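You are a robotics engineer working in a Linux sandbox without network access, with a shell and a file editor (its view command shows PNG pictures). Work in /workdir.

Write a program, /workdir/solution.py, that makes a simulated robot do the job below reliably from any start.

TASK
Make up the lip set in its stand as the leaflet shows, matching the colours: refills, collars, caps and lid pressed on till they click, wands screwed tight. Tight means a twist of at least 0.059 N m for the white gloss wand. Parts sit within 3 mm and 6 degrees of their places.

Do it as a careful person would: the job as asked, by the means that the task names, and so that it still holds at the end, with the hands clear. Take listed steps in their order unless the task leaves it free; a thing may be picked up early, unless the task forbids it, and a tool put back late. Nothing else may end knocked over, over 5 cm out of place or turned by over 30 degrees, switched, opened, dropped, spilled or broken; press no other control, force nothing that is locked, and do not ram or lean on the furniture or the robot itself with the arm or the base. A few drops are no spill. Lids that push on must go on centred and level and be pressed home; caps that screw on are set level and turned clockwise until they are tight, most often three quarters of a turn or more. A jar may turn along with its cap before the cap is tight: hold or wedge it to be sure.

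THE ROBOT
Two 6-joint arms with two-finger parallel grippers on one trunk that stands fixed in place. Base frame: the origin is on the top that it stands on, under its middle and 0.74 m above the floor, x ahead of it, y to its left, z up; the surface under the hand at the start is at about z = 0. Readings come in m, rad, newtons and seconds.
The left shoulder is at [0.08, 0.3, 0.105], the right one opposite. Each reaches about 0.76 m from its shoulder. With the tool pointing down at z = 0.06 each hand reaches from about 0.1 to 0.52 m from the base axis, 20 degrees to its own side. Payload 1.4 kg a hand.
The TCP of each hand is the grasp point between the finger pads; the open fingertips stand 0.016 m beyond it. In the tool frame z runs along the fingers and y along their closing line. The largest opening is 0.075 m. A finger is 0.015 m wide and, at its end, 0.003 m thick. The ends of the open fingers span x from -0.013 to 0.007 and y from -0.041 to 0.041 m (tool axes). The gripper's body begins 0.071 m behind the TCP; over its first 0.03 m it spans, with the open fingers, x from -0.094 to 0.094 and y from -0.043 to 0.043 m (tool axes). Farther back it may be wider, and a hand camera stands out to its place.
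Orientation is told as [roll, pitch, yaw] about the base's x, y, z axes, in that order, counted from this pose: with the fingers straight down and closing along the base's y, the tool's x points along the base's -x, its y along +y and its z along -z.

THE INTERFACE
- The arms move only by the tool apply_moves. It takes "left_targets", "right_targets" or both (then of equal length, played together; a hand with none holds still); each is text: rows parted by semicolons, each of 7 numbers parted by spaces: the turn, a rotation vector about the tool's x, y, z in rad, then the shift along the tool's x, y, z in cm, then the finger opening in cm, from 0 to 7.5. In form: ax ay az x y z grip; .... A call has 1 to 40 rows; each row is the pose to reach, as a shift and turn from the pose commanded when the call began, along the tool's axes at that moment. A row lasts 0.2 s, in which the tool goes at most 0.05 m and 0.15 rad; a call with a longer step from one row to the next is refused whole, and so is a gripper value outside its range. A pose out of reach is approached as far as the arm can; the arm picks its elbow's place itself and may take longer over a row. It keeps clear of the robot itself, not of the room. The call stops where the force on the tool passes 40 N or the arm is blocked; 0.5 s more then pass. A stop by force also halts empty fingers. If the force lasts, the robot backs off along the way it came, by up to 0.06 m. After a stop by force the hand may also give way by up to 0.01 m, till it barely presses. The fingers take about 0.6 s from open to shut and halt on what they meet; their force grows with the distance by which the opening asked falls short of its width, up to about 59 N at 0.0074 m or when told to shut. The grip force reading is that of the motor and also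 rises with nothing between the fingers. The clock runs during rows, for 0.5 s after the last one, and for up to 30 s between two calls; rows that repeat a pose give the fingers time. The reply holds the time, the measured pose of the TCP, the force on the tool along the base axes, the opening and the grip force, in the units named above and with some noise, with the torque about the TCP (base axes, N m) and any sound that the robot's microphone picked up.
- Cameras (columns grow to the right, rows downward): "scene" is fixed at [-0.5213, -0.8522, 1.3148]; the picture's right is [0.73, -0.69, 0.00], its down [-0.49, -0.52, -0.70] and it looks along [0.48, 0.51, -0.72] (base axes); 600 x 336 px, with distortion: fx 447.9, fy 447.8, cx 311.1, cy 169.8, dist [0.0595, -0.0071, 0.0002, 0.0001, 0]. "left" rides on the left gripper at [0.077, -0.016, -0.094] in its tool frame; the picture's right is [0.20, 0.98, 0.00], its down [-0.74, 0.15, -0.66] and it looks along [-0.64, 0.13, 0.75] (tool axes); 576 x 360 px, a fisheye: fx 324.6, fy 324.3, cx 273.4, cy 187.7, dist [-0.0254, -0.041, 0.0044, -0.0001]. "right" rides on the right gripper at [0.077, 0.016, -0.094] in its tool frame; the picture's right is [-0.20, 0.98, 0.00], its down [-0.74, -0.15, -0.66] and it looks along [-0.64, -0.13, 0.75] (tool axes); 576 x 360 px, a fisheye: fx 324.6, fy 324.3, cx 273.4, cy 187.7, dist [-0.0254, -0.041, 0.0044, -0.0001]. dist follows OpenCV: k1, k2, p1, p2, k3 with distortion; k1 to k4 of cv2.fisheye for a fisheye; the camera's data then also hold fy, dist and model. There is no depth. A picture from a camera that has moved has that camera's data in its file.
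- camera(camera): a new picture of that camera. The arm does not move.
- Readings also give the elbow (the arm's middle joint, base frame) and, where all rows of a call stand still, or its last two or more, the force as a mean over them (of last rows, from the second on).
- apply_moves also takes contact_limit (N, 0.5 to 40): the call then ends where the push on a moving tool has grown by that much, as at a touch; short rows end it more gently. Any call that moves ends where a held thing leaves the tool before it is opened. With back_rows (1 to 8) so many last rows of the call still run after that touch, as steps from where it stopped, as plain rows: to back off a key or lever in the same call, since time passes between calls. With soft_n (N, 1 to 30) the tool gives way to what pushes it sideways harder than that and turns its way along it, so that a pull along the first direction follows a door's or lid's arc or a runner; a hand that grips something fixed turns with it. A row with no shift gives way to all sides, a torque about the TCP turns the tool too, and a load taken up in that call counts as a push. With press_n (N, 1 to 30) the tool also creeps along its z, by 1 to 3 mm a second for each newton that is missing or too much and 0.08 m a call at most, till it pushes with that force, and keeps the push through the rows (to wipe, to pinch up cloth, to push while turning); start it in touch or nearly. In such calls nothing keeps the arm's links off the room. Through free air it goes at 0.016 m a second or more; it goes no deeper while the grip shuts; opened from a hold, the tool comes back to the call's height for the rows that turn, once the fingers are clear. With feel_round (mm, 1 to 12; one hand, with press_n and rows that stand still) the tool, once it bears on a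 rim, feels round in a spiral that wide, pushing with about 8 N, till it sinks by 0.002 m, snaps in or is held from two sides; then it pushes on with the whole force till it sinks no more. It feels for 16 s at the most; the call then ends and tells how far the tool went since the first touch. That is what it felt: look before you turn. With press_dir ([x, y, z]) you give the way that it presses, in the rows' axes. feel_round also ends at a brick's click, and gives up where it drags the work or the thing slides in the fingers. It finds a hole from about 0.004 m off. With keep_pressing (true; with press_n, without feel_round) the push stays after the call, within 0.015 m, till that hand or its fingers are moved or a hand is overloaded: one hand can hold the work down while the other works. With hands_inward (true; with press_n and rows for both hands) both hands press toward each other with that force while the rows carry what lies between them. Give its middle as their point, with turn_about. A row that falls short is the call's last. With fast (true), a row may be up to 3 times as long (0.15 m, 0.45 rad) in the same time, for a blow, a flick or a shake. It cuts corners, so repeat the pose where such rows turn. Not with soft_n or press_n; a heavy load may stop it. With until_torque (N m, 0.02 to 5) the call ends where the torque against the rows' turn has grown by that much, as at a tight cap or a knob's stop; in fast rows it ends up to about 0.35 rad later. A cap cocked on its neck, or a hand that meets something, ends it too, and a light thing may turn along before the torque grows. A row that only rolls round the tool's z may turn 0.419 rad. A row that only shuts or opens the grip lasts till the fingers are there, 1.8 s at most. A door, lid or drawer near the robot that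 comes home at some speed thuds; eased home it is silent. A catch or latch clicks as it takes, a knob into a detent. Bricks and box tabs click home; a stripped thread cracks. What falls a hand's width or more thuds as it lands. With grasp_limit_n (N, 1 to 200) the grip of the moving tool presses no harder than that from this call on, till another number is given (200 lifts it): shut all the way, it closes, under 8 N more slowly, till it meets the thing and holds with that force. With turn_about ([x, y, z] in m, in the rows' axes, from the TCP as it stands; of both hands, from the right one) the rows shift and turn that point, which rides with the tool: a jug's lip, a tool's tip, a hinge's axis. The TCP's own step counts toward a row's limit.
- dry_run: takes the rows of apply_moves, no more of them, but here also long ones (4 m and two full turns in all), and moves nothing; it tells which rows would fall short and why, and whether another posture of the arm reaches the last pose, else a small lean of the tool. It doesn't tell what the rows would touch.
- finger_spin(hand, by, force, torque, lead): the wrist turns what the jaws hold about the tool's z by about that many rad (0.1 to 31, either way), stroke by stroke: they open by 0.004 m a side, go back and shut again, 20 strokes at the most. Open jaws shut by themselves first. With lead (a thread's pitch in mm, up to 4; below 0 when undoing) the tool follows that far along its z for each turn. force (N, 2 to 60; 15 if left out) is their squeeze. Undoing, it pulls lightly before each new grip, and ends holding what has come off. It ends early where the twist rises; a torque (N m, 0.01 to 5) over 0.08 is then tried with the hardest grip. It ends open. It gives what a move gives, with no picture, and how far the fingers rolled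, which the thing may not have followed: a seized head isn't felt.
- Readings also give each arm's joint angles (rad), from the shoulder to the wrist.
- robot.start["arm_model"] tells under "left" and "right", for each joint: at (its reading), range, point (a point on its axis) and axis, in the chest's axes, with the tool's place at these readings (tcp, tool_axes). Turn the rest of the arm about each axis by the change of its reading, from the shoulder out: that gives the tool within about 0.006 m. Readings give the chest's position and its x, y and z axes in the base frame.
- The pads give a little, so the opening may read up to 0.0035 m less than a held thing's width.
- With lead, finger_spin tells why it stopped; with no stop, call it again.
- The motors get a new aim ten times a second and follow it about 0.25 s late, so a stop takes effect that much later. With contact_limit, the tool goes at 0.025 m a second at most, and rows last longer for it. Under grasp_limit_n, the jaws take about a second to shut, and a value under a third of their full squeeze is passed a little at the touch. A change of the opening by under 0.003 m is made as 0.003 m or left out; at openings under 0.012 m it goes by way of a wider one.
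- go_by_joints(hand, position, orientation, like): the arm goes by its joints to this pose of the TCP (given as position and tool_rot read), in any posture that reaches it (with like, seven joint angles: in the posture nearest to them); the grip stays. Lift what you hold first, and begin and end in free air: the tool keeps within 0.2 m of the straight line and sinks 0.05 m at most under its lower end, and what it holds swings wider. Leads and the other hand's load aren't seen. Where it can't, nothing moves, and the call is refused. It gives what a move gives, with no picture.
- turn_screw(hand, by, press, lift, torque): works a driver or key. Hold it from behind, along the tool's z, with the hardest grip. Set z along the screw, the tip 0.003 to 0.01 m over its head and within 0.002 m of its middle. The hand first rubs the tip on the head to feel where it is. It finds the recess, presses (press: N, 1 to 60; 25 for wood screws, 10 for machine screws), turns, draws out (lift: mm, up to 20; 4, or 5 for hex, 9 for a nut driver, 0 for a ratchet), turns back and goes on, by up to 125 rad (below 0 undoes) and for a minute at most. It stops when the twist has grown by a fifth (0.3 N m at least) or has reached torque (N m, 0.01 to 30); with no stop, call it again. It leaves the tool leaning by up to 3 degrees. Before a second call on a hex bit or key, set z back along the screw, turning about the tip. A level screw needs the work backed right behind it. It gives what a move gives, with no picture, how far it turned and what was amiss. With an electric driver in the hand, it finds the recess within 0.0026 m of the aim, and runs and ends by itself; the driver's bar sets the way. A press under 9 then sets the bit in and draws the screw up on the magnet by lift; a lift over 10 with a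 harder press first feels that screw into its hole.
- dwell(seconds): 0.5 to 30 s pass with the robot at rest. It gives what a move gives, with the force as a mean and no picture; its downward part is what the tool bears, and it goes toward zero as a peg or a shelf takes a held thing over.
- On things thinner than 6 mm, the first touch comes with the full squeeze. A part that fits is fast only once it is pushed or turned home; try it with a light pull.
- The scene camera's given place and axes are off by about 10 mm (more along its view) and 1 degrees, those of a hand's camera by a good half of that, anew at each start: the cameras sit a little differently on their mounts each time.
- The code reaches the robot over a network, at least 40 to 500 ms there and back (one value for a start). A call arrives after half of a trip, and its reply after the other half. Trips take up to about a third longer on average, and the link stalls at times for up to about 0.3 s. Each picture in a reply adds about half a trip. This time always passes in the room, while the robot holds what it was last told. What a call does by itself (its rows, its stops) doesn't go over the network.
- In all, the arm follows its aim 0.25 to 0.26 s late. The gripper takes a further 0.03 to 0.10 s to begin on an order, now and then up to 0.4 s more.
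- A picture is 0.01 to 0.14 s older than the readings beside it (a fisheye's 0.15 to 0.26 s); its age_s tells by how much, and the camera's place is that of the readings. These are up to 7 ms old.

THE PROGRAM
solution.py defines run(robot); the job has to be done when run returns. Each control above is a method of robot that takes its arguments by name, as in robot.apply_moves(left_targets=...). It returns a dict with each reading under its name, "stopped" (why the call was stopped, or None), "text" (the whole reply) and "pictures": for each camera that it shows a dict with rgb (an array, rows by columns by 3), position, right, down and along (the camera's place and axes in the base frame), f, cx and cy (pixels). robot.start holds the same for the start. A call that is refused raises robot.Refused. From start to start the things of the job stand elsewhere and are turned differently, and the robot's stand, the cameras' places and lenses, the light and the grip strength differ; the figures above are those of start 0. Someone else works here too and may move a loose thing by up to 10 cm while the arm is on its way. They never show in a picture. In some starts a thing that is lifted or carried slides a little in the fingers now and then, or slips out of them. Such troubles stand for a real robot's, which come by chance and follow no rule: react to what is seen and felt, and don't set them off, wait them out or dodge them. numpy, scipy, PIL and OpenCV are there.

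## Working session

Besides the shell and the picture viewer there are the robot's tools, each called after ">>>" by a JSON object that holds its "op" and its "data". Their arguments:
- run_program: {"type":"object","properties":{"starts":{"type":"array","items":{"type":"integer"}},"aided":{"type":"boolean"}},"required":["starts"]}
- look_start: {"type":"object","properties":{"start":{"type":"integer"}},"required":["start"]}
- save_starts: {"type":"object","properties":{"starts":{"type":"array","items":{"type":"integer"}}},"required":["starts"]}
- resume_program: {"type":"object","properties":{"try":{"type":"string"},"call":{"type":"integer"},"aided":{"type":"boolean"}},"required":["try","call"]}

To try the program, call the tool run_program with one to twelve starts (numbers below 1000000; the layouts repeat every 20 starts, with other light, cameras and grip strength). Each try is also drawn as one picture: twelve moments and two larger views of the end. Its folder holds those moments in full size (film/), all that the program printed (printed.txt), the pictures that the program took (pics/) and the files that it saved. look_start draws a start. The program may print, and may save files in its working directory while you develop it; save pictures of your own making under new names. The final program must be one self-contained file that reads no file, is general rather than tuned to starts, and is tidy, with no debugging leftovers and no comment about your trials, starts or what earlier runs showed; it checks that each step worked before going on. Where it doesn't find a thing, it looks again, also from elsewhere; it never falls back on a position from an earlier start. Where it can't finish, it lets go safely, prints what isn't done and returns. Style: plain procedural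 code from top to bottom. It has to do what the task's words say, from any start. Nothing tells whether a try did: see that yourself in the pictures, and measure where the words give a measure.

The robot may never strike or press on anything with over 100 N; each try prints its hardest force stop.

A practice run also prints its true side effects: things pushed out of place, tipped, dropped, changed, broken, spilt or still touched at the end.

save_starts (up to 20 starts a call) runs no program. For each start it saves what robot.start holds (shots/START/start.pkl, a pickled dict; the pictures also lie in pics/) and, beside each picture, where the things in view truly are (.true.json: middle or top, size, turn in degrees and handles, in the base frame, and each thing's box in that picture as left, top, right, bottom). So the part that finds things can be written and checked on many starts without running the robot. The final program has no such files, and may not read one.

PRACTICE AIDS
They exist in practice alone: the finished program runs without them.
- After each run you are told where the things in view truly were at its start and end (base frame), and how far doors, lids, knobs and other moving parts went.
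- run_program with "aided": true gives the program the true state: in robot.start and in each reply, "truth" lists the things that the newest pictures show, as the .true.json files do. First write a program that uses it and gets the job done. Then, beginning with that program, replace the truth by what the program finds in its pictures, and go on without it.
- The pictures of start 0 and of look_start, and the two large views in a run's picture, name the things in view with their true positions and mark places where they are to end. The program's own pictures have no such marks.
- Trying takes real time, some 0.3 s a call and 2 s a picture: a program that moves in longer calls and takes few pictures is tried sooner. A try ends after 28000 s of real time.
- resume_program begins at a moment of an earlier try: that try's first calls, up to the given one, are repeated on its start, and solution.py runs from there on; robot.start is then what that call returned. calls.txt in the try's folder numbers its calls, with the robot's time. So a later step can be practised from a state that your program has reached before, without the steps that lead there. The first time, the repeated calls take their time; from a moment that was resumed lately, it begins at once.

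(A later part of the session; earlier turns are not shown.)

>>> {"op": "run_program", "data": {"starts": [95,94,96,92,90,97,98,115,80,81,91,93], "aided": true}}

```text
start 95: the program ran to its end; ended at 861 s after 452 calls; force stops 0; side effects: ls collar1 is still touched; picture: runs/037_start95/film.png
truly, at the start (base frame, m): stone lip set stand middle [0.436, -0.042, 0.015], turned -102.0 degrees; red lipstick case middle [0.309, 0.15, 0.026], turned 88.0 degrees; pink lipstick case middle [0.313, 0.274, 0.026], turned 88.0 degrees; purple lipstick case middle [0.311, 0.212, 0.026], turned 88.0 degrees; orange gloss tube middle [0.397, -0.305, 0.044], turned 93.0 degrees; brown gloss tube middle [0.4, -0.367, 0.044], turned 93.0 degrees; teal gloss tube middle [0.394, -0.243, 0.044], turned 93.0 degrees; green balm pot middle [0.34, 0.33, 0.02], turned 88.0 degrees; red lipstick refill middle [0.381, 0.209, 0.029], turned 88.0 degrees; gold lipstick cap middle [0.453, 0.269, 0.032], turned 88.0 degrees; pink lipstick refill middle [0.379, 0.147, 0.029], turned 88.0 degrees; gold lipstick cap middle [0.451, 0.207, 0.032], turned 88.0 degrees; purple lipstick refill middle [0.383, 0.271, 0.029], turned 88.0 degrees; gold lipstick cap middle [0.449, 0.145, 0.032], turned 88.0 degrees; gold gloss collar middle [0.324, -0.246, 0.01], turned 93.0 degrees; white gloss wand middle [0.466, -0.239, 0.05], turned 93.0 degrees
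truly, at the end (base frame, m): stone lip set stand middle [0.436, -0.042, 0.015], turned -102.0 degrees; red lipstick case middle [0.309, 0.15, 0.026], turned 88.0 degrees; pink lipstick case middle [0.313, 0.274, 0.026], turned 88.0 degrees; purple lipstick case middle [0.311, 0.212, 0.026], turned 88.0 degrees; orange gloss tube middle [0.481, 0.033, 0.045], turned -102.0 degrees; brown gloss tube middle [0.469, -0.018, 0.045], turned 168.0 degrees; teal gloss tube middle [0.459, -0.069, 0.045], turned 79.0 degrees; green balm pot middle [0.34, 0.33, 0.02], turned 88.0 degrees; red lipstick refill middle [0.381, 0.209, 0.029], turned 88.0 degrees; gold lipstick cap middle [0.453, 0.269, 0.032], turned 88.0 degrees; pink lipstick refill middle [0.379, 0.147, 0.029], turned 88.0 degrees; gold lipstick cap middle [0.451, 0.207, 0.032], turned 88.0 degrees; purple lipstick refill middle [0.383, 0.271, 0.029], turned 88.0 degrees; gold lipstick cap middle [0.449, 0.145, 0.032], turned 88.0 degrees; gold gloss collar middle [0.408, -0.24, 0.01], turned 82.0 degrees; white gloss wand middle [0.483, -0.237, 0.05], turned 94.0 degrees
collar at the orange pocket: the gold collar did not click
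collar at the orange pocket: the gold collar does not come down
collar at the orange pocket: the gold collar does not come down
collar at the orange pocket: the gold collar does not come down
collar at the orange pocket: the gold collar does not come down
collar at the orange pocket: the right arm was stopped: out of reach
collar at the orange pocket: the white wand is not where it was
collar at the orange pocket: the gold collar did not click
collar at the orange pocket: the white wand is not where it was
collar at the orange pocket: the gold collar did not click
clearing the hands: the gold collar does not come down
clearing the hands: the right arm was stopped: out of reach
clearing the hands: the right arm was stopped: out of reach
Not done: collar at the orange pocket; collar at the brown pocket; collar at the teal pocket; wand at the orange pocket; screwing the wand at the orange pocket; wand at the brown pocket; screwing the wand at the brown pocket; wand at the teal pocket; screwing the wand at the teal pocket; case at the red pocket; case at the pink pocket; case at the purple pocket; refill at the red pocket; refill at the pink pocket; refill at the purple pocket; cap at the red pocket; cap at the pink pocket; cap at the purple pocket; pot at the green pocket; lid at the green pocket

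start 94: the program ran to its end; ended at 1787 s after 1018 calls; force stops 0; side effects: none; picture: runs/037_start94/film.png
truly, at the start (base frame, m): stone lip set stand middle [0.265, -0.178, 0.015], turned 11.0 degrees; red lipstick case middle [0.272, 0.021, 0.026], turned 91.0 degrees; pink lipstick case middle [0.27, 0.145, 0.026], turned 91.0 degrees; purple lipstick case middle [0.271, 0.083, 0.026], turned 91.0 degrees; orange gloss tube middle [0.336, -0.396, 0.044], turned 91.0 degrees; brown gloss tube middle [0.337, -0.458, 0.044], turned 91.0 degrees; teal gloss tube middle [0.334, -0.334, 0.044], turned 91.0 degrees; green balm pot middle [0.295, 0.202, 0.02], turned 91.0 degrees; red lipstick refill middle [0.341, 0.084, 0.029], turned 91.0 degrees; gold lipstick cap middle [0.41, 0.146, 0.032], turned 91.0 degrees; pink lipstick refill middle [0.342, 0.022, 0.029], turned 91.0 degrees; gold lipstick cap middle [0.411, 0.084, 0.032], turned 91.0 degrees; purple lipstick refill middle [0.34, 0.145, 0.029], turned 91.0 degrees; gold lipstick cap middle [0.412, 0.022, 0.032], turned 91.0 degrees; gold gloss collar middle [0.264, -0.336, 0.01], turned 91.0 degrees; white gloss wand middle [0.406, -0.333, 0.05], turned 91.0 degrees
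truly, at the end (base frame, m): stone lip set stand middle [0.265, -0.178, 0.015], turned 11.0 degrees; red lipstick case middle [0.191, -0.222, 0.035], turned 11.0 degrees; pink lipstick case middle [0.242, -0.211, 0.035], turned 101.0 degrees; purple lipstick case middle [0.293, -0.201, 0.035], turned 11.0 degrees; orange gloss tube middle [0.179, -0.167, 0.045], turned 98.0 degrees; brown gloss tube middle [0.23, -0.157, 0.045], turned 98.0 degrees; teal gloss tube middle [0.281, -0.147, 0.045], turned 98.0 degrees; green balm pot middle [0.344, -0.163, 0.035], turned -79.0 degrees; gold lipstick cap middle [0.191, -0.222, 0.071], turned 58.0 degrees; gold lipstick cap middle [0.242, -0.211, 0.071], turned 28.0 degrees; gold lipstick cap middle [0.293, -0.201, 0.071], turned 51.0 degrees; white gloss wand middle [0.179, -0.167, 0.069], turned 146.0 degrees; gold gloss collar middle [0.23, -0.157, 0.069], turned 158.0 degrees; white gloss wand middle [0.23, -0.157, 0.069], turned 146.0 degrees; gold gloss collar middle [0.281, -0.147, 0.069], turned 162.0 degrees; white gloss wand middle [0.281, -0.147, 0.069], turned 150.0 degrees
pot at the green pocket: the green pot is not where it was
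The lip set is made up.

start 96: the program ran to its end; ended at 1696 s after 1017 calls; force stops 0; side effects: none; picture: runs/037_start96/film.png
truly, at the start (base frame, m): stone lip set stand middle [0.316, 0.056, 0.015], turned -81.0 degrees; red lipstick case middle [0.272, 0.237, 0.026], turned 94.0 degrees; pink lipstick case middle [0.264, 0.36, 0.026], turned 94.0 degrees; purple lipstick case middle [0.268, 0.299, 0.026], turned 94.0 degrees; orange gloss tube middle [0.337, -0.192, 0.044], turned 92.0 degrees; brown gloss tube middle [0.339, -0.254, 0.044], turned 92.0 degrees; teal gloss tube middle [0.334, -0.13, 0.044], turned 92.0 degrees; green balm pot middle [0.285, 0.419, 0.02], turned 94.0 degrees; red lipstick refill middle [0.338, 0.303, 0.029], turned 94.0 degrees; gold lipstick cap middle [0.404, 0.37, 0.032], turned 94.0 degrees; pink lipstick refill middle [0.342, 0.241, 0.029], turned 94.0 degrees; gold lipstick cap middle [0.408, 0.308, 0.032], turned 94.0 degrees; purple lipstick refill middle [0.334, 0.365, 0.029], turned 94.0 degrees; gold lipstick cap middle [0.412, 0.246, 0.032], turned 94.0 degrees; gold gloss collar middle [0.264, -0.133, 0.01], turned 92.0 degrees; white gloss wand middle [0.406, -0.127, 0.05], turned 92.0 degrees
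truly, at the end (base frame, m): stone lip set stand middle [0.316, 0.056, 0.015], turned -80.0 degrees; red lipstick case middle [0.275, 0.133, 0.035], turned 9.0 degrees; pink lipstick case middle [0.284, 0.081, 0.035], turned -80.0 degrees; purple lipstick case middle [0.293, 0.029, 0.035], turned 100.0 degrees; orange gloss tube middle [0.33, 0.142, 0.045], turned -173.0 degrees; brown gloss tube middle [0.339, 0.09, 0.045], turned 97.0 degrees; teal gloss tube middle [0.347, 0.039, 0.045], turned 97.0 degrees; green balm pot middle [0.329, -0.023, 0.035], turned 9.0 degrees; gold lipstick cap middle [0.275, 0.133, 0.071], turned 40.0 degrees; gold lipstick cap middle [0.284, 0.081, 0.071], turned 45.0 degrees; gold lipstick cap middle [0.293, 0.029, 0.071], turned 51.0 degrees; gold gloss collar middle [0.33, 0.142, 0.069], turned 124.0 degrees; white gloss wand middle [0.33, 0.142, 0.069], turned 110.0 degrees; gold gloss collar middle [0.339, 0.09, 0.069], turned 121.0 degrees; white gloss wand middle [0.339, 0.09, 0.069], turned 129.0 degrees; gold gloss collar middle [0.347, 0.039, 0.069], turned 150.0 degrees
The lip set is made up.

start 92: the program ran to its end; ended at 1665 s after 1031 calls; force stops 0; side effects: none; picture: runs/037_start92/film.png
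truly, at the start (base frame, m): stone lip set stand middle [0.337, -0.039, 0.015], turned 148.0 degrees; red lipstick case middle [0.308, 0.132, 0.026], turned 90.0 degrees; pink lipstick case middle [0.308, 0.256, 0.026], turned 90.0 degrees; purple lipstick case middle [0.308, 0.194, 0.026], turned 90.0 degrees; orange gloss tube middle [0.386, -0.318, 0.044], turned 83.0 degrees; brown gloss tube middle [0.378, -0.379, 0.044], turned 83.0 degrees; teal gloss tube middle [0.393, -0.256, 0.044], turned 83.0 degrees; green balm pot middle [0.333, 0.313, 0.02], turned 90.0 degrees; red lipstick refill middle [0.378, 0.194, 0.029], turned 90.0 degrees; gold lipstick cap middle [0.448, 0.256, 0.032], turned 90.0 degrees; pink lipstick refill middle [0.378, 0.132, 0.029], turned 90.0 degrees; gold lipstick cap middle [0.448, 0.194, 0.032], turned 90.0 degrees; purple lipstick refill middle [0.378, 0.256, 0.029], turned 90.0 degrees; gold lipstick cap middle [0.448, 0.132, 0.032], turned 90.0 degrees; gold gloss collar middle [0.324, -0.247, 0.01], turned 83.0 degrees; white gloss wand middle [0.465, -0.265, 0.05], turned 83.0 degrees
truly, at the end (base frame, m): stone lip set stand middle [0.337, -0.039, 0.015], turned 148.0 degrees; red lipstick case middle [0.422, -0.059, 0.035], turned 58.0 degrees; pink lipstick case middle [0.378, -0.032, 0.035], turned 58.0 degrees; purple lipstick case middle [0.334, -0.004, 0.035], turned 58.0 degrees; brown gloss tube middle [0.348, -0.079, 0.045], turned 145.0 degrees; teal gloss tube middle [0.304, -0.051, 0.045], turned 146.0 degrees; green balm pot middle [0.27, 0.003, 0.035], turned 58.0 degrees; gold lipstick cap middle [0.422, -0.059, 0.071], turned 52.0 degrees; gold lipstick cap middle [0.378, -0.032, 0.071], turned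 59.0 degrees; gold lipstick cap middle [0.334, -0.004, 0.071], turned 65.0 degrees; gold gloss collar middle [0.348, -0.079, 0.069], turned 119.0 degrees; white gloss wand middle [0.348, -0.079, 0.069], turned 120.0 degrees; gold gloss collar middle [0.304, -0.051, 0.069], turned 142.0 degrees; white gloss wand middle [0.304, -0.051, 0.069], turned 139.0 degrees; gold balm lid middle [0.27, 0.003, 0.049], turned 13.0 degrees; lilac t-shirt middle [0.388, 0.541, 0.04], its own corners (two of the hem, then the upper outer ends) [[0.393, 0.622, 0.007], [0.411, 0.546, 0.006], [0.29, 0.525, 0.006], [0.461, 0.602, 0.008]], the middle of its top edge [0.335, 0.449, 0.007], 17% lying open
The lip set is made up.

start 90: the program ran to its end; ended at 2781 s after 1245 calls; force stops 3, the hardest at 40 N; side effects: none; picture: runs/037_start90/film.png
truly, at the start (base frame, m): stone lip set stand middle [0.247, 0.023, 0.015], turned -173.0 degrees; red lipstick case middle [0.208, 0.173, 0.026], turned 89.0 degrees; pink lipstick case middle [0.209, 0.297, 0.026], turned 89.0 degrees; purple lipstick case middle [0.209, 0.235, 0.026], turned 89.0 degrees; orange gloss tube middle [0.286, -0.25, 0.044], turned 84.0 degrees; brown gloss tube middle [0.279, -0.312, 0.044], turned 84.0 degrees; teal gloss tube middle [0.292, -0.189, 0.044], turned 84.0 degrees; green balm pot middle [0.235, 0.354, 0.02], turned 89.0 degrees; red lipstick refill middle [0.279, 0.234, 0.029], turned 89.0 degrees; gold lipstick cap middle [0.349, 0.296, 0.032], turned 89.0 degrees; pink lipstick refill middle [0.278, 0.172, 0.029], turned 89.0 degrees; gold lipstick cap middle [0.349, 0.234, 0.032], turned 89.0 degrees; purple lipstick refill middle [0.279, 0.296, 0.029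], turned 89.0 degrees; gold lipstick cap middle [0.348, 0.172, 0.032], turned 89.0 degrees; white gloss wand middle [0.364, -0.196, 0.05], turned 84.0 degrees; gold gloss collar middle [0.216, -0.243, 0.01], turned 84.0 degrees
truly, at the end (base frame, m): stone lip set stand middle [0.247, 0.025, 0.015], turned -172.0 degrees; red lipstick case middle [0.208, 0.173, 0.026], turned 89.0 degrees; pink lipstick case middle [0.209, 0.297, 0.026], turned 89.0 degrees; purple lipstick case middle [0.209, 0.235, 0.026], turned 89.0 degrees; orange gloss tube middle [0.281, 0.001, 0.045], turned -172.0 degrees; brown gloss tube middle [0.282, -0.312, 0.044], turned 90.0 degrees; teal gloss tube middle [0.292, -0.189, 0.044], turned 84.0 degrees; green balm pot middle [0.235, 0.354, 0.02], turned 89.0 degrees; red lipstick refill middle [0.279, 0.234, 0.029], turned 89.0 degrees; gold lipstick cap middle [0.349, 0.296, 0.032], turned 89.0 degrees; pink lipstick refill middle [0.278, 0.172, 0.029], turned 89.0 degrees; gold lipstick cap middle [0.349, 0.234, 0.032], turned 89.0 degrees; purple lipstick refill middle [0.279, 0.296, 0.029], turned 89.0 degrees; gold lipstick cap middle [0.348, 0.172, 0.032], turned 89.0 degrees; white gloss wand middle [0.364, -0.196, 0.05], turned 84.0 degrees; gold gloss collar middle [0.216, -0.243, 0.01], turned 84.0 degrees
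tube at the brown pocket: the white stand is not where it was
tube at the brown pocket: the brown tube would not go in
tube at the brown pocket: the brown tube would not go in
tube at the brown pocket: the brown tube would not go in
tube at the brown pocket: the brown tube would not go in
tube at the brown pocket: the brown tube would not go in
tube at the brown pocket: the brown tube would not go in
tube at the brown pocket: the brown tube would not go in
tube at the brown pocket: the brown tube would not go in
tube at the brown pocket: the right arm was stopped: stopped in row 9 (right hand): the force on the tool passed its limit at 40 N (the readings are from after the stop); the commanded pose is now the measured one
Not done: tube at the brown pocket; tube at the teal pocket; collar at the orange pocket; collar at the brown pocket; collar at the teal pocket; wand at the orange pocket; screwing the wand at the orange pocket; wand at the brown pocket; screwing the wand at the brown pocket; wand at the teal pocket; screwing the wand at the teal pocket; case at the red pocket; case at the pink pocket; case at the purple pocket; refill at the red pocket; refill at the pink pocket; refill at the purple pocket; cap at the red pocket; cap at the pink pocket; cap at the purple pocket; pot at the green pocket; lid at the green pocket

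start 97: the program ran to its end; ended at 1669 s after 993 calls; force stops 0; side effects: none; picture: runs/037_start97/film.png
truly, at the start (base frame, m): stone lip set stand middle [0.344, -0.054, 0.015], turned 45.0 degrees; red lipstick case middle [0.265, 0.125, 0.026], turned 92.0 degrees; pink lipstick case middle [0.261, 0.249, 0.026], turned 92.0 degrees; purple lipstick case middle [0.263, 0.187, 0.026], turned 92.0 degrees; orange gloss tube middle [0.334, -0.302, 0.044], turned 93.0 degrees; brown gloss tube middle [0.337, -0.364, 0.044], turned 93.0 degrees; teal gloss tube middle [0.331, -0.24, 0.044], turned 93.0 degrees; green balm pot middle [0.284, 0.307, 0.02], turned 92.0 degrees; red lipstick refill middle [0.333, 0.189, 0.029], turned 92.0 degrees; gold lipstick cap middle [0.4, 0.254, 0.032], turned 92.0 degrees; pink lipstick refill middle [0.335, 0.127, 0.029], turned 92.0 degrees; gold lipstick cap middle [0.403, 0.192, 0.032], turned 92.0 degrees; purple lipstick refill middle [0.33, 0.251, 0.029], turned 92.0 degrees; gold lipstick cap middle [0.405, 0.13, 0.032], turned 92.0 degrees; gold gloss collar middle [0.262, -0.243, 0.01], turned 93.0 degrees; white gloss wand middle [0.403, -0.237, 0.05], turned 93.0 degrees
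truly, at the end (base frame, m): stone lip set stand middle [0.344, -0.054, 0.015], turned 45.0 degrees; red lipstick case middle [0.306, -0.132, 0.035], turned 45.0 degrees; pink lipstick case middle [0.343, -0.096, 0.035], turned 45.0 degrees; purple lipstick case middle [0.38, -0.058, 0.035], turned 135.0 degrees; orange gloss tube middle [0.266, -0.092, 0.045], turned 133.0 degrees; brown gloss tube middle [0.303, -0.055, 0.045], turned 132.0 degrees; teal gloss tube middle [0.34, -0.019, 0.045], turned 132.0 degrees; green balm pot middle [0.401, 0.002, 0.035], turned 135.0 degrees; gold lipstick cap middle [0.306, -0.132, 0.071], turned 20.0 degrees; gold lipstick cap middle [0.343, -0.096, 0.071], turned 75.0 degrees; gold lipstick cap middle [0.38, -0.058, 0.071], turned 53.0 degrees; white gloss wand middle [0.266, -0.092, 0.069], turned 126.0 degrees; gold gloss collar middle [0.303, -0.055, 0.069], turned 137.0 degrees; white gloss wand middle [0.303, -0.055, 0.069], turned 135.0 degrees; gold gloss collar middle [0.34, -0.019, 0.069], turned 154.0 degrees; white gloss wand middle [0.34, -0.019, 0.069], turned 145.0 degrees
collar at the teal pocket: the gold collar is not where it was
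The lip set is made up.

start 98: the program ran to its end; ended at 1542 s after 910 calls; force stops 0; side effects: none; picture: runs/037_start98/film.png
truly, at the start (base frame, m): stone lip set stand middle [0.313, -0.007, 0.015], turned 76.0 degrees; red lipstick case middle [0.321, 0.173, 0.026], turned 93.0 degrees; pink lipstick case middle [0.316, 0.297, 0.026], turned 93.0 degrees; purple lipstick case middle [0.319, 0.235, 0.026], turned 93.0 degrees; orange gloss tube middle [0.38, -0.251, 0.044], turned 88.0 degrees; brown gloss tube middle [0.378, -0.313, 0.044], turned 88.0 degrees; teal gloss tube middle [0.383, -0.189, 0.044], turned 88.0 degrees; green balm pot middle [0.338, 0.355, 0.02], turned 93.0 degrees; red lipstick refill middle [0.388, 0.238, 0.029], turned 93.0 degrees; gold lipstick cap middle [0.456, 0.303, 0.032], turned 93.0 degrees; pink lipstick refill middle [0.391, 0.176, 0.029], turned 93.0 degrees; gold lipstick cap middle [0.458, 0.241, 0.032], turned 93.0 degrees; purple lipstick refill middle [0.386, 0.3, 0.029], turned 93.0 degrees; gold lipstick cap middle [0.461, 0.179, 0.032], turned 93.0 degrees; gold gloss collar middle [0.313, -0.187, 0.01], turned 88.0 degrees; white gloss wand middle [0.455, -0.192, 0.05], turned 88.0 degrees
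truly, at the end (base frame, m): stone lip set stand middle [0.313, -0.007, 0.015], turned 76.0 degrees; red lipstick case middle [0.321, 0.173, 0.026], turned 93.0 degrees; pink lipstick case middle [0.316, 0.297, 0.026], turned 93.0 degrees; purple lipstick case middle [0.319, 0.235, 0.026], turned 93.0 degrees; orange gloss tube middle [0.266, -0.08, 0.045], turned 166.0 degrees; brown gloss tube middle [0.279, -0.03, 0.045], turned 166.0 degrees; teal gloss tube middle [0.291, 0.021, 0.045], turned 166.0 degrees; green balm pot middle [0.338, 0.355, 0.02], turned 93.0 degrees; red lipstick refill middle [0.388, 0.238, 0.029], turned 93.0 degrees; gold lipstick cap middle [0.456, 0.303, 0.032], turned 93.0 degrees; pink lipstick refill middle [0.391, 0.176, 0.029], turned 93.0 degrees; gold lipstick cap middle [0.458, 0.241, 0.032], turned 93.0 degrees; purple lipstick refill middle [0.386, 0.3, 0.029], turned 93.0 degrees; gold lipstick cap middle [0.461, 0.179, 0.032], turned 93.0 degrees; gold gloss collar middle [0.266, -0.08, 0.069], turned 110.0 degrees; white gloss wand middle [0.266, -0.08, 0.069], turned 121.0 degrees
screwing the wand at the orange pocket: the fingers missed the wand
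screwing the wand at the orange pocket: the fingers missed the wand
screwing the wand at the orange pocket: the fingers missed the wand
screwing the wand at the orange pocket: the fingers missed the wand
screwing the wand at the orange pocket: the wand does not get tight
screwing the wand at the orange pocket: the fingers missed the wand
screwing the wand at the orange pocket: the wand does not get tight
screwing the wand at the orange pocket: the fingers missed the wand
screwing the wand at the orange pocket: the fingers missed the wand
screwing the wand at the orange pocket: the fingers missed the wand
Not done: screwing the wand at the orange pocket; wand at the brown pocket; screwing the wand at the brown pocket; wand at the teal pocket; screwing the wand at the teal pocket; case at the red pocket; case at the pink pocket; case at the purple pocket; refill at the red pocket; refill at the pink pocket; refill at the purple pocket; cap at the red pocket; cap at the pink pocket; cap at the purple pocket; pot at the green pocket; lid at the green pocket

start 115: the program ran to its end; ended at 1989 s after 1172 calls; force stops 0; side effects: none; picture: runs/037_start115/film.png
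truly, at the start (base frame, m): stone lip set stand middle [0.436, -0.042, 0.015], turned -102.0 degrees; red lipstick case middle [0.309, 0.15, 0.026], turned 88.0 degrees; pink lipstick case middle [0.313, 0.274, 0.026], turned 88.0 degrees; purple lipstick case middle [0.311, 0.212, 0.026], turned 88.0 degrees; orange gloss tube middle [0.397, -0.305, 0.044], turned 93.0 degrees; brown gloss tube middle [0.4, -0.367, 0.044], turned 93.0 degrees; teal gloss tube middle [0.394, -0.243, 0.044], turned 93.0 degrees; green balm pot middle [0.34, 0.33, 0.02], turned 88.0 degrees; red lipstick refill middle [0.381, 0.209, 0.029], turned 88.0 degrees; gold lipstick cap middle [0.453, 0.269, 0.032], turned 88.0 degrees; pink lipstick refill middle [0.379, 0.147, 0.029], turned 88.0 degrees; gold lipstick cap middle [0.451, 0.207, 0.032], turned 88.0 degrees; purple lipstick refill middle [0.383, 0.271, 0.029], turned 88.0 degrees; gold lipstick cap middle [0.449, 0.145, 0.032], turned 88.0 degrees; gold gloss collar middle [0.324, -0.246, 0.01], turned 93.0 degrees; white gloss wand middle [0.466, -0.239, 0.05], turned 93.0 degrees
truly, at the end (base frame, m): stone lip set stand middle [0.436, -0.042, 0.015], turned -102.0 degrees; red lipstick case middle [0.426, 0.044, 0.035], turned 78.0 degrees; pink lipstick case middle [0.415, -0.007, 0.035], turned 78.0 degrees; purple lipstick case middle [0.404, -0.058, 0.035], turned 78.0 degrees; orange gloss tube middle [0.48, 0.033, 0.045], turned -105.0 degrees; brown gloss tube middle [0.469, -0.018, 0.045], turned 165.0 degrees; teal gloss tube middle [0.459, -0.069, 0.045], turned 75.0 degrees; green balm pot middle [0.42, -0.12, 0.035], turned -12.0 degrees; gold lipstick cap middle [0.426, 0.044, 0.071], turned 57.0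 degrees; gold lipstick cap middle [0.415, -0.007, 0.071], turned 60.0 degrees; gold lipstick cap middle [0.404, -0.058, 0.071], turned 64.0 degrees; white gloss wand middle [0.48, 0.033, 0.069], turned 120.0 degrees; gold gloss collar middle [0.469, -0.018, 0.069], turned 131.0 degrees; white gloss wand middle [0.469, -0.018, 0.069], turned 126.0 degrees; white gloss wand middle [0.459, -0.069, 0.069], turned 129.0 degrees; gold balm lid middle [0.42, -0.12, 0.049], turned 33.0 degrees
collar at the orange pocket: the gold collar is not where it was
wand at the orange pocket: the white wand is stuck on its way
The lip set is made up.

start 80: the program ran to its end; ended at 1667 s after 971 calls; force stops 0; side effects: none; picture: runs/037_start80/film.png
truly, at the start (base frame, m): stone lip set stand middle [0.313, -0.052, 0.015], turned -30.0 degrees; red lipstick case middle [0.275, 0.141, 0.026], turned 92.0 degrees; pink lipstick case middle [0.271, 0.265, 0.026], turned 92.0 degrees; purple lipstick case middle [0.273, 0.203, 0.026], turned 92.0 degrees; orange gloss tube middle [0.334, -0.303, 0.044], turned 95.0 degrees; brown gloss tube middle [0.339, -0.365, 0.044], turned 95.0 degrees; teal gloss tube middle [0.328, -0.241, 0.044], turned 95.0 degrees; green balm pot middle [0.294, 0.322, 0.02], turned 92.0 degrees; red lipstick refill middle [0.343, 0.205, 0.029], turned 92.0 degrees; gold lipstick cap middle [0.411, 0.269, 0.032], turned 92.0 degrees; pink lipstick refill middle [0.345, 0.143, 0.029], turned 92.0 degrees; gold lipstick cap middle [0.413, 0.207, 0.032], turned 92.0 degrees; purple lipstick refill middle [0.341, 0.267, 0.029], turned 92.0 degrees; gold lipstick cap middle [0.415, 0.145, 0.032], turned 92.0 degrees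; gold gloss collar middle [0.259, -0.247, 0.01], turned 95.0 degrees; white gloss wand middle [0.4, -0.235, 0.05], turned 95.0 degrees
truly, at the end (base frame, m): stone lip set stand middle [0.313, -0.052, 0.015], turned -30.0 degrees; pink lipstick case middle [0.273, -0.062, 0.035], turned 60.0 degrees; purple lipstick case middle [0.318, -0.088, 0.035], turned 60.0 degrees; brown gloss tube middle [0.301, -0.013, 0.045], turned 148.0 degrees; teal gloss tube middle [0.346, -0.039, 0.045], turned 147.0 degrees; green balm pot middle [0.382, -0.093, 0.035], turned -120.0 degrees; gold lipstick cap middle [0.228, -0.036, 0.071], turned 35.0 degrees; gold lipstick cap middle [0.273, -0.062, 0.071], turned 45.0 degrees; gold lipstick cap middle [0.318, -0.088, 0.071], turned 38.0 degrees; white gloss wand middle [0.256, 0.013, 0.069], turned 140.0 degrees; gold gloss collar middle [0.301, -0.013, 0.069], turned 166.0 degrees; white gloss wand middle [0.301, -0.013, 0.069], turned 143.0 degrees; gold gloss collar middle [0.346, -0.039, 0.069], turned 155.0 degrees; white gloss wand middle [0.346, -0.039, 0.069], turned 145.0 degrees; gold balm lid middle [0.382, -0.093, 0.049], turned 55.0 degrees; lilac t-shirt middle [0.338, 0.541, 0.04], its own corners (two of the hem, then the upper outer ends) [[0.343, 0.622, 0.007], [0.361, 0.546, 0.006], [0.24, 0.525, 0.006], [0.411, 0.602, 0.008]], the middle of its top edge [0.285, 0.449, 0.007], 17% lying open
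The lip set is made up.

start 81: the program ran to its end; ended at 2195 s after 1076 calls; force stops 0; side effects: none; picture: runs/037_start81/film.png
truly, at the start (base frame, m): stone lip set stand middle [0.387, -0.11, 0.015], turned 86.0 degrees; red lipstick case middle [0.308, 0.082, 0.026], turned 90.0 degrees; pink lipstick case middle [0.308, 0.206, 0.026], turned 90.0 degrees; purple lipstick case middle [0.308, 0.144, 0.026], turned 90.0 degrees; orange gloss tube middle [0.385, -0.359, 0.044], turned 88.0 degrees; brown gloss tube middle [0.383, -0.421, 0.044], turned 88.0 degrees; teal gloss tube middle [0.386, -0.297, 0.044], turned 88.0 degrees; green balm pot middle [0.333, 0.263, 0.02], turned 90.0 degrees; red lipstick refill middle [0.378, 0.144, 0.029], turned 90.0 degrees; gold lipstick cap middle [0.448, 0.206, 0.032], turned 90.0 degrees; pink lipstick refill middle [0.378, 0.082, 0.029], turned 90.0 degrees; gold lipstick cap middle [0.448, 0.144, 0.032], turned 90.0 degrees; purple lipstick refill middle [0.378, 0.206, 0.029], turned 90.0 degrees; gold lipstick cap middle [0.448, 0.082, 0.032], turned 90.0 degrees; gold gloss collar middle [0.316, -0.295, 0.01], turned 88.0 degrees; white gloss wand middle [0.458, -0.299, 0.05], turned 88.0 degrees
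truly, at the end (base frame, m): stone lip set stand middle [0.387, -0.11, 0.015], turned 86.0 degrees; red lipstick case middle [0.41, -0.193, 0.035], turned 87.0 degrees; pink lipstick case middle [0.413, -0.142, 0.035], turned -3.0 degrees; purple lipstick case middle [0.417, -0.089, 0.035], turned 86.0 degrees; orange gloss tube middle [0.354, -0.19, 0.045], turned 83.0 degrees; brown gloss tube middle [0.357, -0.138, 0.045], turned 84.0 degrees; teal gloss tube middle [0.36, -0.086, 0.045], turned 84.0 degrees; green balm pot middle [0.392, -0.031, 0.035], turned -4.0 degrees; gold lipstick cap middle [0.41, -0.193, 0.071], turned -17.0 degrees; gold lipstick cap middle [0.413, -0.142, 0.071], turned -2.0 degrees; gold lipstick cap middle [0.417, -0.089, 0.071], turned 75.0 degrees; gold gloss collar middle [0.354, -0.19, 0.069], turned 103.0 degrees; white gloss wand middle [0.354, -0.19, 0.069], turned 104.0 degrees; gold gloss collar middle [0.357, -0.138, 0.069], turned 126.0 degrees; white gloss wand middle [0.357, -0.138, 0.069], turned 122.0 degrees; gold gloss collar middle [0.36, -0.086, 0.069], turned 145.0 degrees
The lip set is made up.

start 91: the program ran to its end; ended at 1714 s after 944 calls; force stops 0; side effects: none; picture: runs/037_start91/film.png
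truly, at the start (base frame, m): stone lip set stand middle [0.291, 0.02, 0.015], turned 178.0 degrees; red lipstick case middle [0.258, 0.182, 0.026], turned 89.0 degrees; pink lipstick case middle [0.259, 0.306, 0.026], turned 89.0 degrees; purple lipstick case middle [0.259, 0.244, 0.026], turned 89.0 degrees; orange gloss tube middle [0.341, -0.24, 0.044], turned 86.0 degrees; brown gloss tube middle [0.337, -0.302, 0.044], turned 86.0 degrees; teal gloss tube middle [0.345, -0.178, 0.044], turned 86.0 degrees; green balm pot middle [0.285, 0.363, 0.02], turned 89.0 degrees; red lipstick refill middle [0.329, 0.243, 0.029], turned 89.0 degrees; gold lipstick cap middle [0.399, 0.304, 0.032], turned 89.0 degrees; pink lipstick refill middle [0.328, 0.181, 0.029], turned 89.0 degrees; gold lipstick cap middle [0.399, 0.242, 0.032], turned 89.0 degrees; purple lipstick refill middle [0.329, 0.305, 0.029], turned 89.0 degrees; gold lipstick cap middle [0.398, 0.18, 0.032], turned 89.0 degrees; gold gloss collar middle [0.275, -0.174, 0.01], turned 86.0 degrees; white gloss wand middle [0.417, -0.183, 0.05], turned 86.0 degrees
truly, at the end (base frame, m): stone lip set stand middle [0.291, 0.02, 0.015], turned 178.0 degrees; red lipstick case middle [0.374, 0.045, 0.035], turned 87.0 degrees; pink lipstick case middle [0.322, 0.047, 0.035], turned 88.0 degrees; purple lipstick case middle [0.271, 0.049, 0.035], turned 88.0 degrees; orange gloss tube middle [0.372, -0.011, 0.045], turned 174.0 degrees; brown gloss tube middle [0.32, -0.009, 0.045], turned 175.0 degrees; teal gloss tube middle [0.268, -0.007, 0.045], turned 174.0 degrees; green balm pot middle [0.211, 0.023, 0.035], turned 88.0 degrees; gold lipstick cap middle [0.374, 0.045, 0.071], turned 50.0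 degrees; gold lipstick cap middle [0.322, 0.047, 0.071], turned 56.0 degrees; gold lipstick cap middle [0.271, 0.049, 0.071], turned 59.0 degrees; white gloss wand middle [0.372, -0.011, 0.069], turned 108.0 degrees; white gloss wand middle [0.32, -0.009, 0.069], turned 123.0 degrees; gold gloss collar middle [0.268, -0.007, 0.069], turned 136.0 degrees; white gloss wand middle [0.268, -0.007, 0.069], turned 138.0 degrees; gold balm lid middle [0.211, 0.023, 0.049], turned 18.0 degrees
The lip set is made up.

start 93: the program ran to its end; ended at 1804 s after 1034 calls; force stops 0; side effects: none; picture: runs/037_start93/film.png
truly, at the start (base frame, m): stone lip set stand middle [0.23, 0.034, 0.015], turned 161.0 degrees; red lipstick case middle [0.215, 0.224, 0.026], turned 87.0 degrees; pink lipstick case middle [0.222, 0.347, 0.026], turned 87.0 degrees; purple lipstick case middle [0.218, 0.286, 0.026], turned 87.0 degrees; orange gloss tube middle [0.291, -0.203, 0.044], turned 92.0 degrees; brown gloss tube middle [0.293, -0.265, 0.044], turned 92.0 degrees; teal gloss tube middle [0.289, -0.141, 0.044], turned 92.0 degrees; green balm pot middle [0.25, 0.403, 0.02], turned 87.0 degrees; red lipstick refill middle [0.288, 0.282, 0.029], turned 87.0 degrees; gold lipstick cap middle [0.361, 0.34, 0.032], turned 87.0 degrees; pink lipstick refill middle [0.284, 0.22, 0.029], turned 87.0 degrees; gold lipstick cap middle [0.358, 0.278, 0.032], turned 87.0 degrees; purple lipstick refill middle [0.291, 0.343, 0.029], turned 87.0 degrees; gold lipstick cap middle [0.354, 0.216, 0.032], turned 87.0 degrees; gold gloss collar middle [0.219, -0.143, 0.01], turned 92.0 degrees; white gloss wand middle [0.361, -0.138, 0.05], turned 92.0 degrees
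truly, at the end (base frame, m): stone lip set stand middle [0.23, 0.034, 0.015], turned 161.0 degrees; red lipstick case middle [0.317, 0.034, 0.035], turned 71.0 degrees; pink lipstick case middle [0.268, 0.05, 0.035], turned -19.0 degrees; purple lipstick case middle [0.218, 0.067, 0.035], turned 161.0 degrees; orange gloss tube middle [0.298, -0.019, 0.045], turned 159.0 degrees; brown gloss tube middle [0.249, -0.002, 0.045], turned 159.0 degrees; teal gloss tube middle [0.2, 0.014, 0.045], turned 159.0 degrees; green balm pot middle [0.154, 0.059, 0.035], turned 71.0 degrees; gold lipstick cap middle [0.317, 0.034, 0.071], turned 34.0 degrees; gold lipstick cap middle [0.268, 0.05, 0.071], turned 41.0 degrees; gold lipstick cap middle [0.218, 0.067, 0.071], turned 48.0 degrees; gold gloss collar middle [0.298, -0.019, 0.069], turned 110.0 degrees; white gloss wand middle [0.298, -0.019, 0.069], turned 110.0 degrees; gold gloss collar middle [0.249, -0.002, 0.069], turned 137.0 degrees; white gloss wand middle [0.249, -0.002, 0.069], turned 128.0 degrees; gold gloss collar middle [0.2, 0.014, 0.069], turned 164.0 degrees
collar at the orange pocket: the gold collar did not click
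The lip set is made up.
```

```bash
cd /workdir && ls && wc -l src/*.py && ls runs | tail -30
```

```text
body.py
calls.py
cols.pkl
crop.py
det1.pkl
det2.pkl
e10.py
e11.py
e12.py
e13.py
e14.py
e15.py
e16.py
e17.py
e18.py
e19.py
e20.py
e21.py
e22.py
e22a.py
e6.py
e7.py
e8.py
e9.py
ed.py
ends.py
exlib.py
final.sh
fingers.pkl
fingers.py
kin.py
lay.py
lint.py
mk.sh
moved.py
o1.txt
o2.txt
off.py
old
partba.py
pics
press.pkl
raw.py
rows.pkl
runs
sheet.py
shots
solution.py
src
standba.pkl
standba.py
start0
svy.pkl
t1.py
t10.py
t11.py
t12.py
t13.py
t14.py
t15.py
t16.py
t17.py
t18.py
t19.out
t19.py
t2.py
t20.py
t21.py
t21a.out
t21b.out
t22.py
t23.py
t24.py
t25.py
t26.py
t27.py
t28.py
t29.py
t3.py
t30.py
t31.py
t32.py
t33.py
t34.py
t35.py
t36.py
t37.py
t38.py
t39.py
t4.py
t40.py
t41.py
t42.py
t43.py
t44.py
t45.py
t46.py
t47.py
t48.py
t49.py
t5.py
t6.py
t7.py
t8.py
t9.py
tones.pkl
tones2.pkl
v
vis0.py
w.pkl
w2.pkl
w_new.pkl
w_old.pkl
   317 src/a_base.py
   178 src/b_move.py
   372 src/c_see.py
   155 src/d_plan.py
    87 src/dev.py
   315 src/e_find.py
   465 src/f_work.py
     1 src/layouts.py
  1890 total
031_start70
031_start71
031_start72
031_start73
031_start74
031_start75
031_start76
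031_start78
032_start15
032_start35
032_start43
032_start55
032_start74
032_start75
033_start35
034_start35
035_start35
036_start35
037_start115
037_start80
037_start81
037_start90
037_start91
037_start92
037_start93
037_start94
037_start95
037_start96
037_start97
037_start98
```

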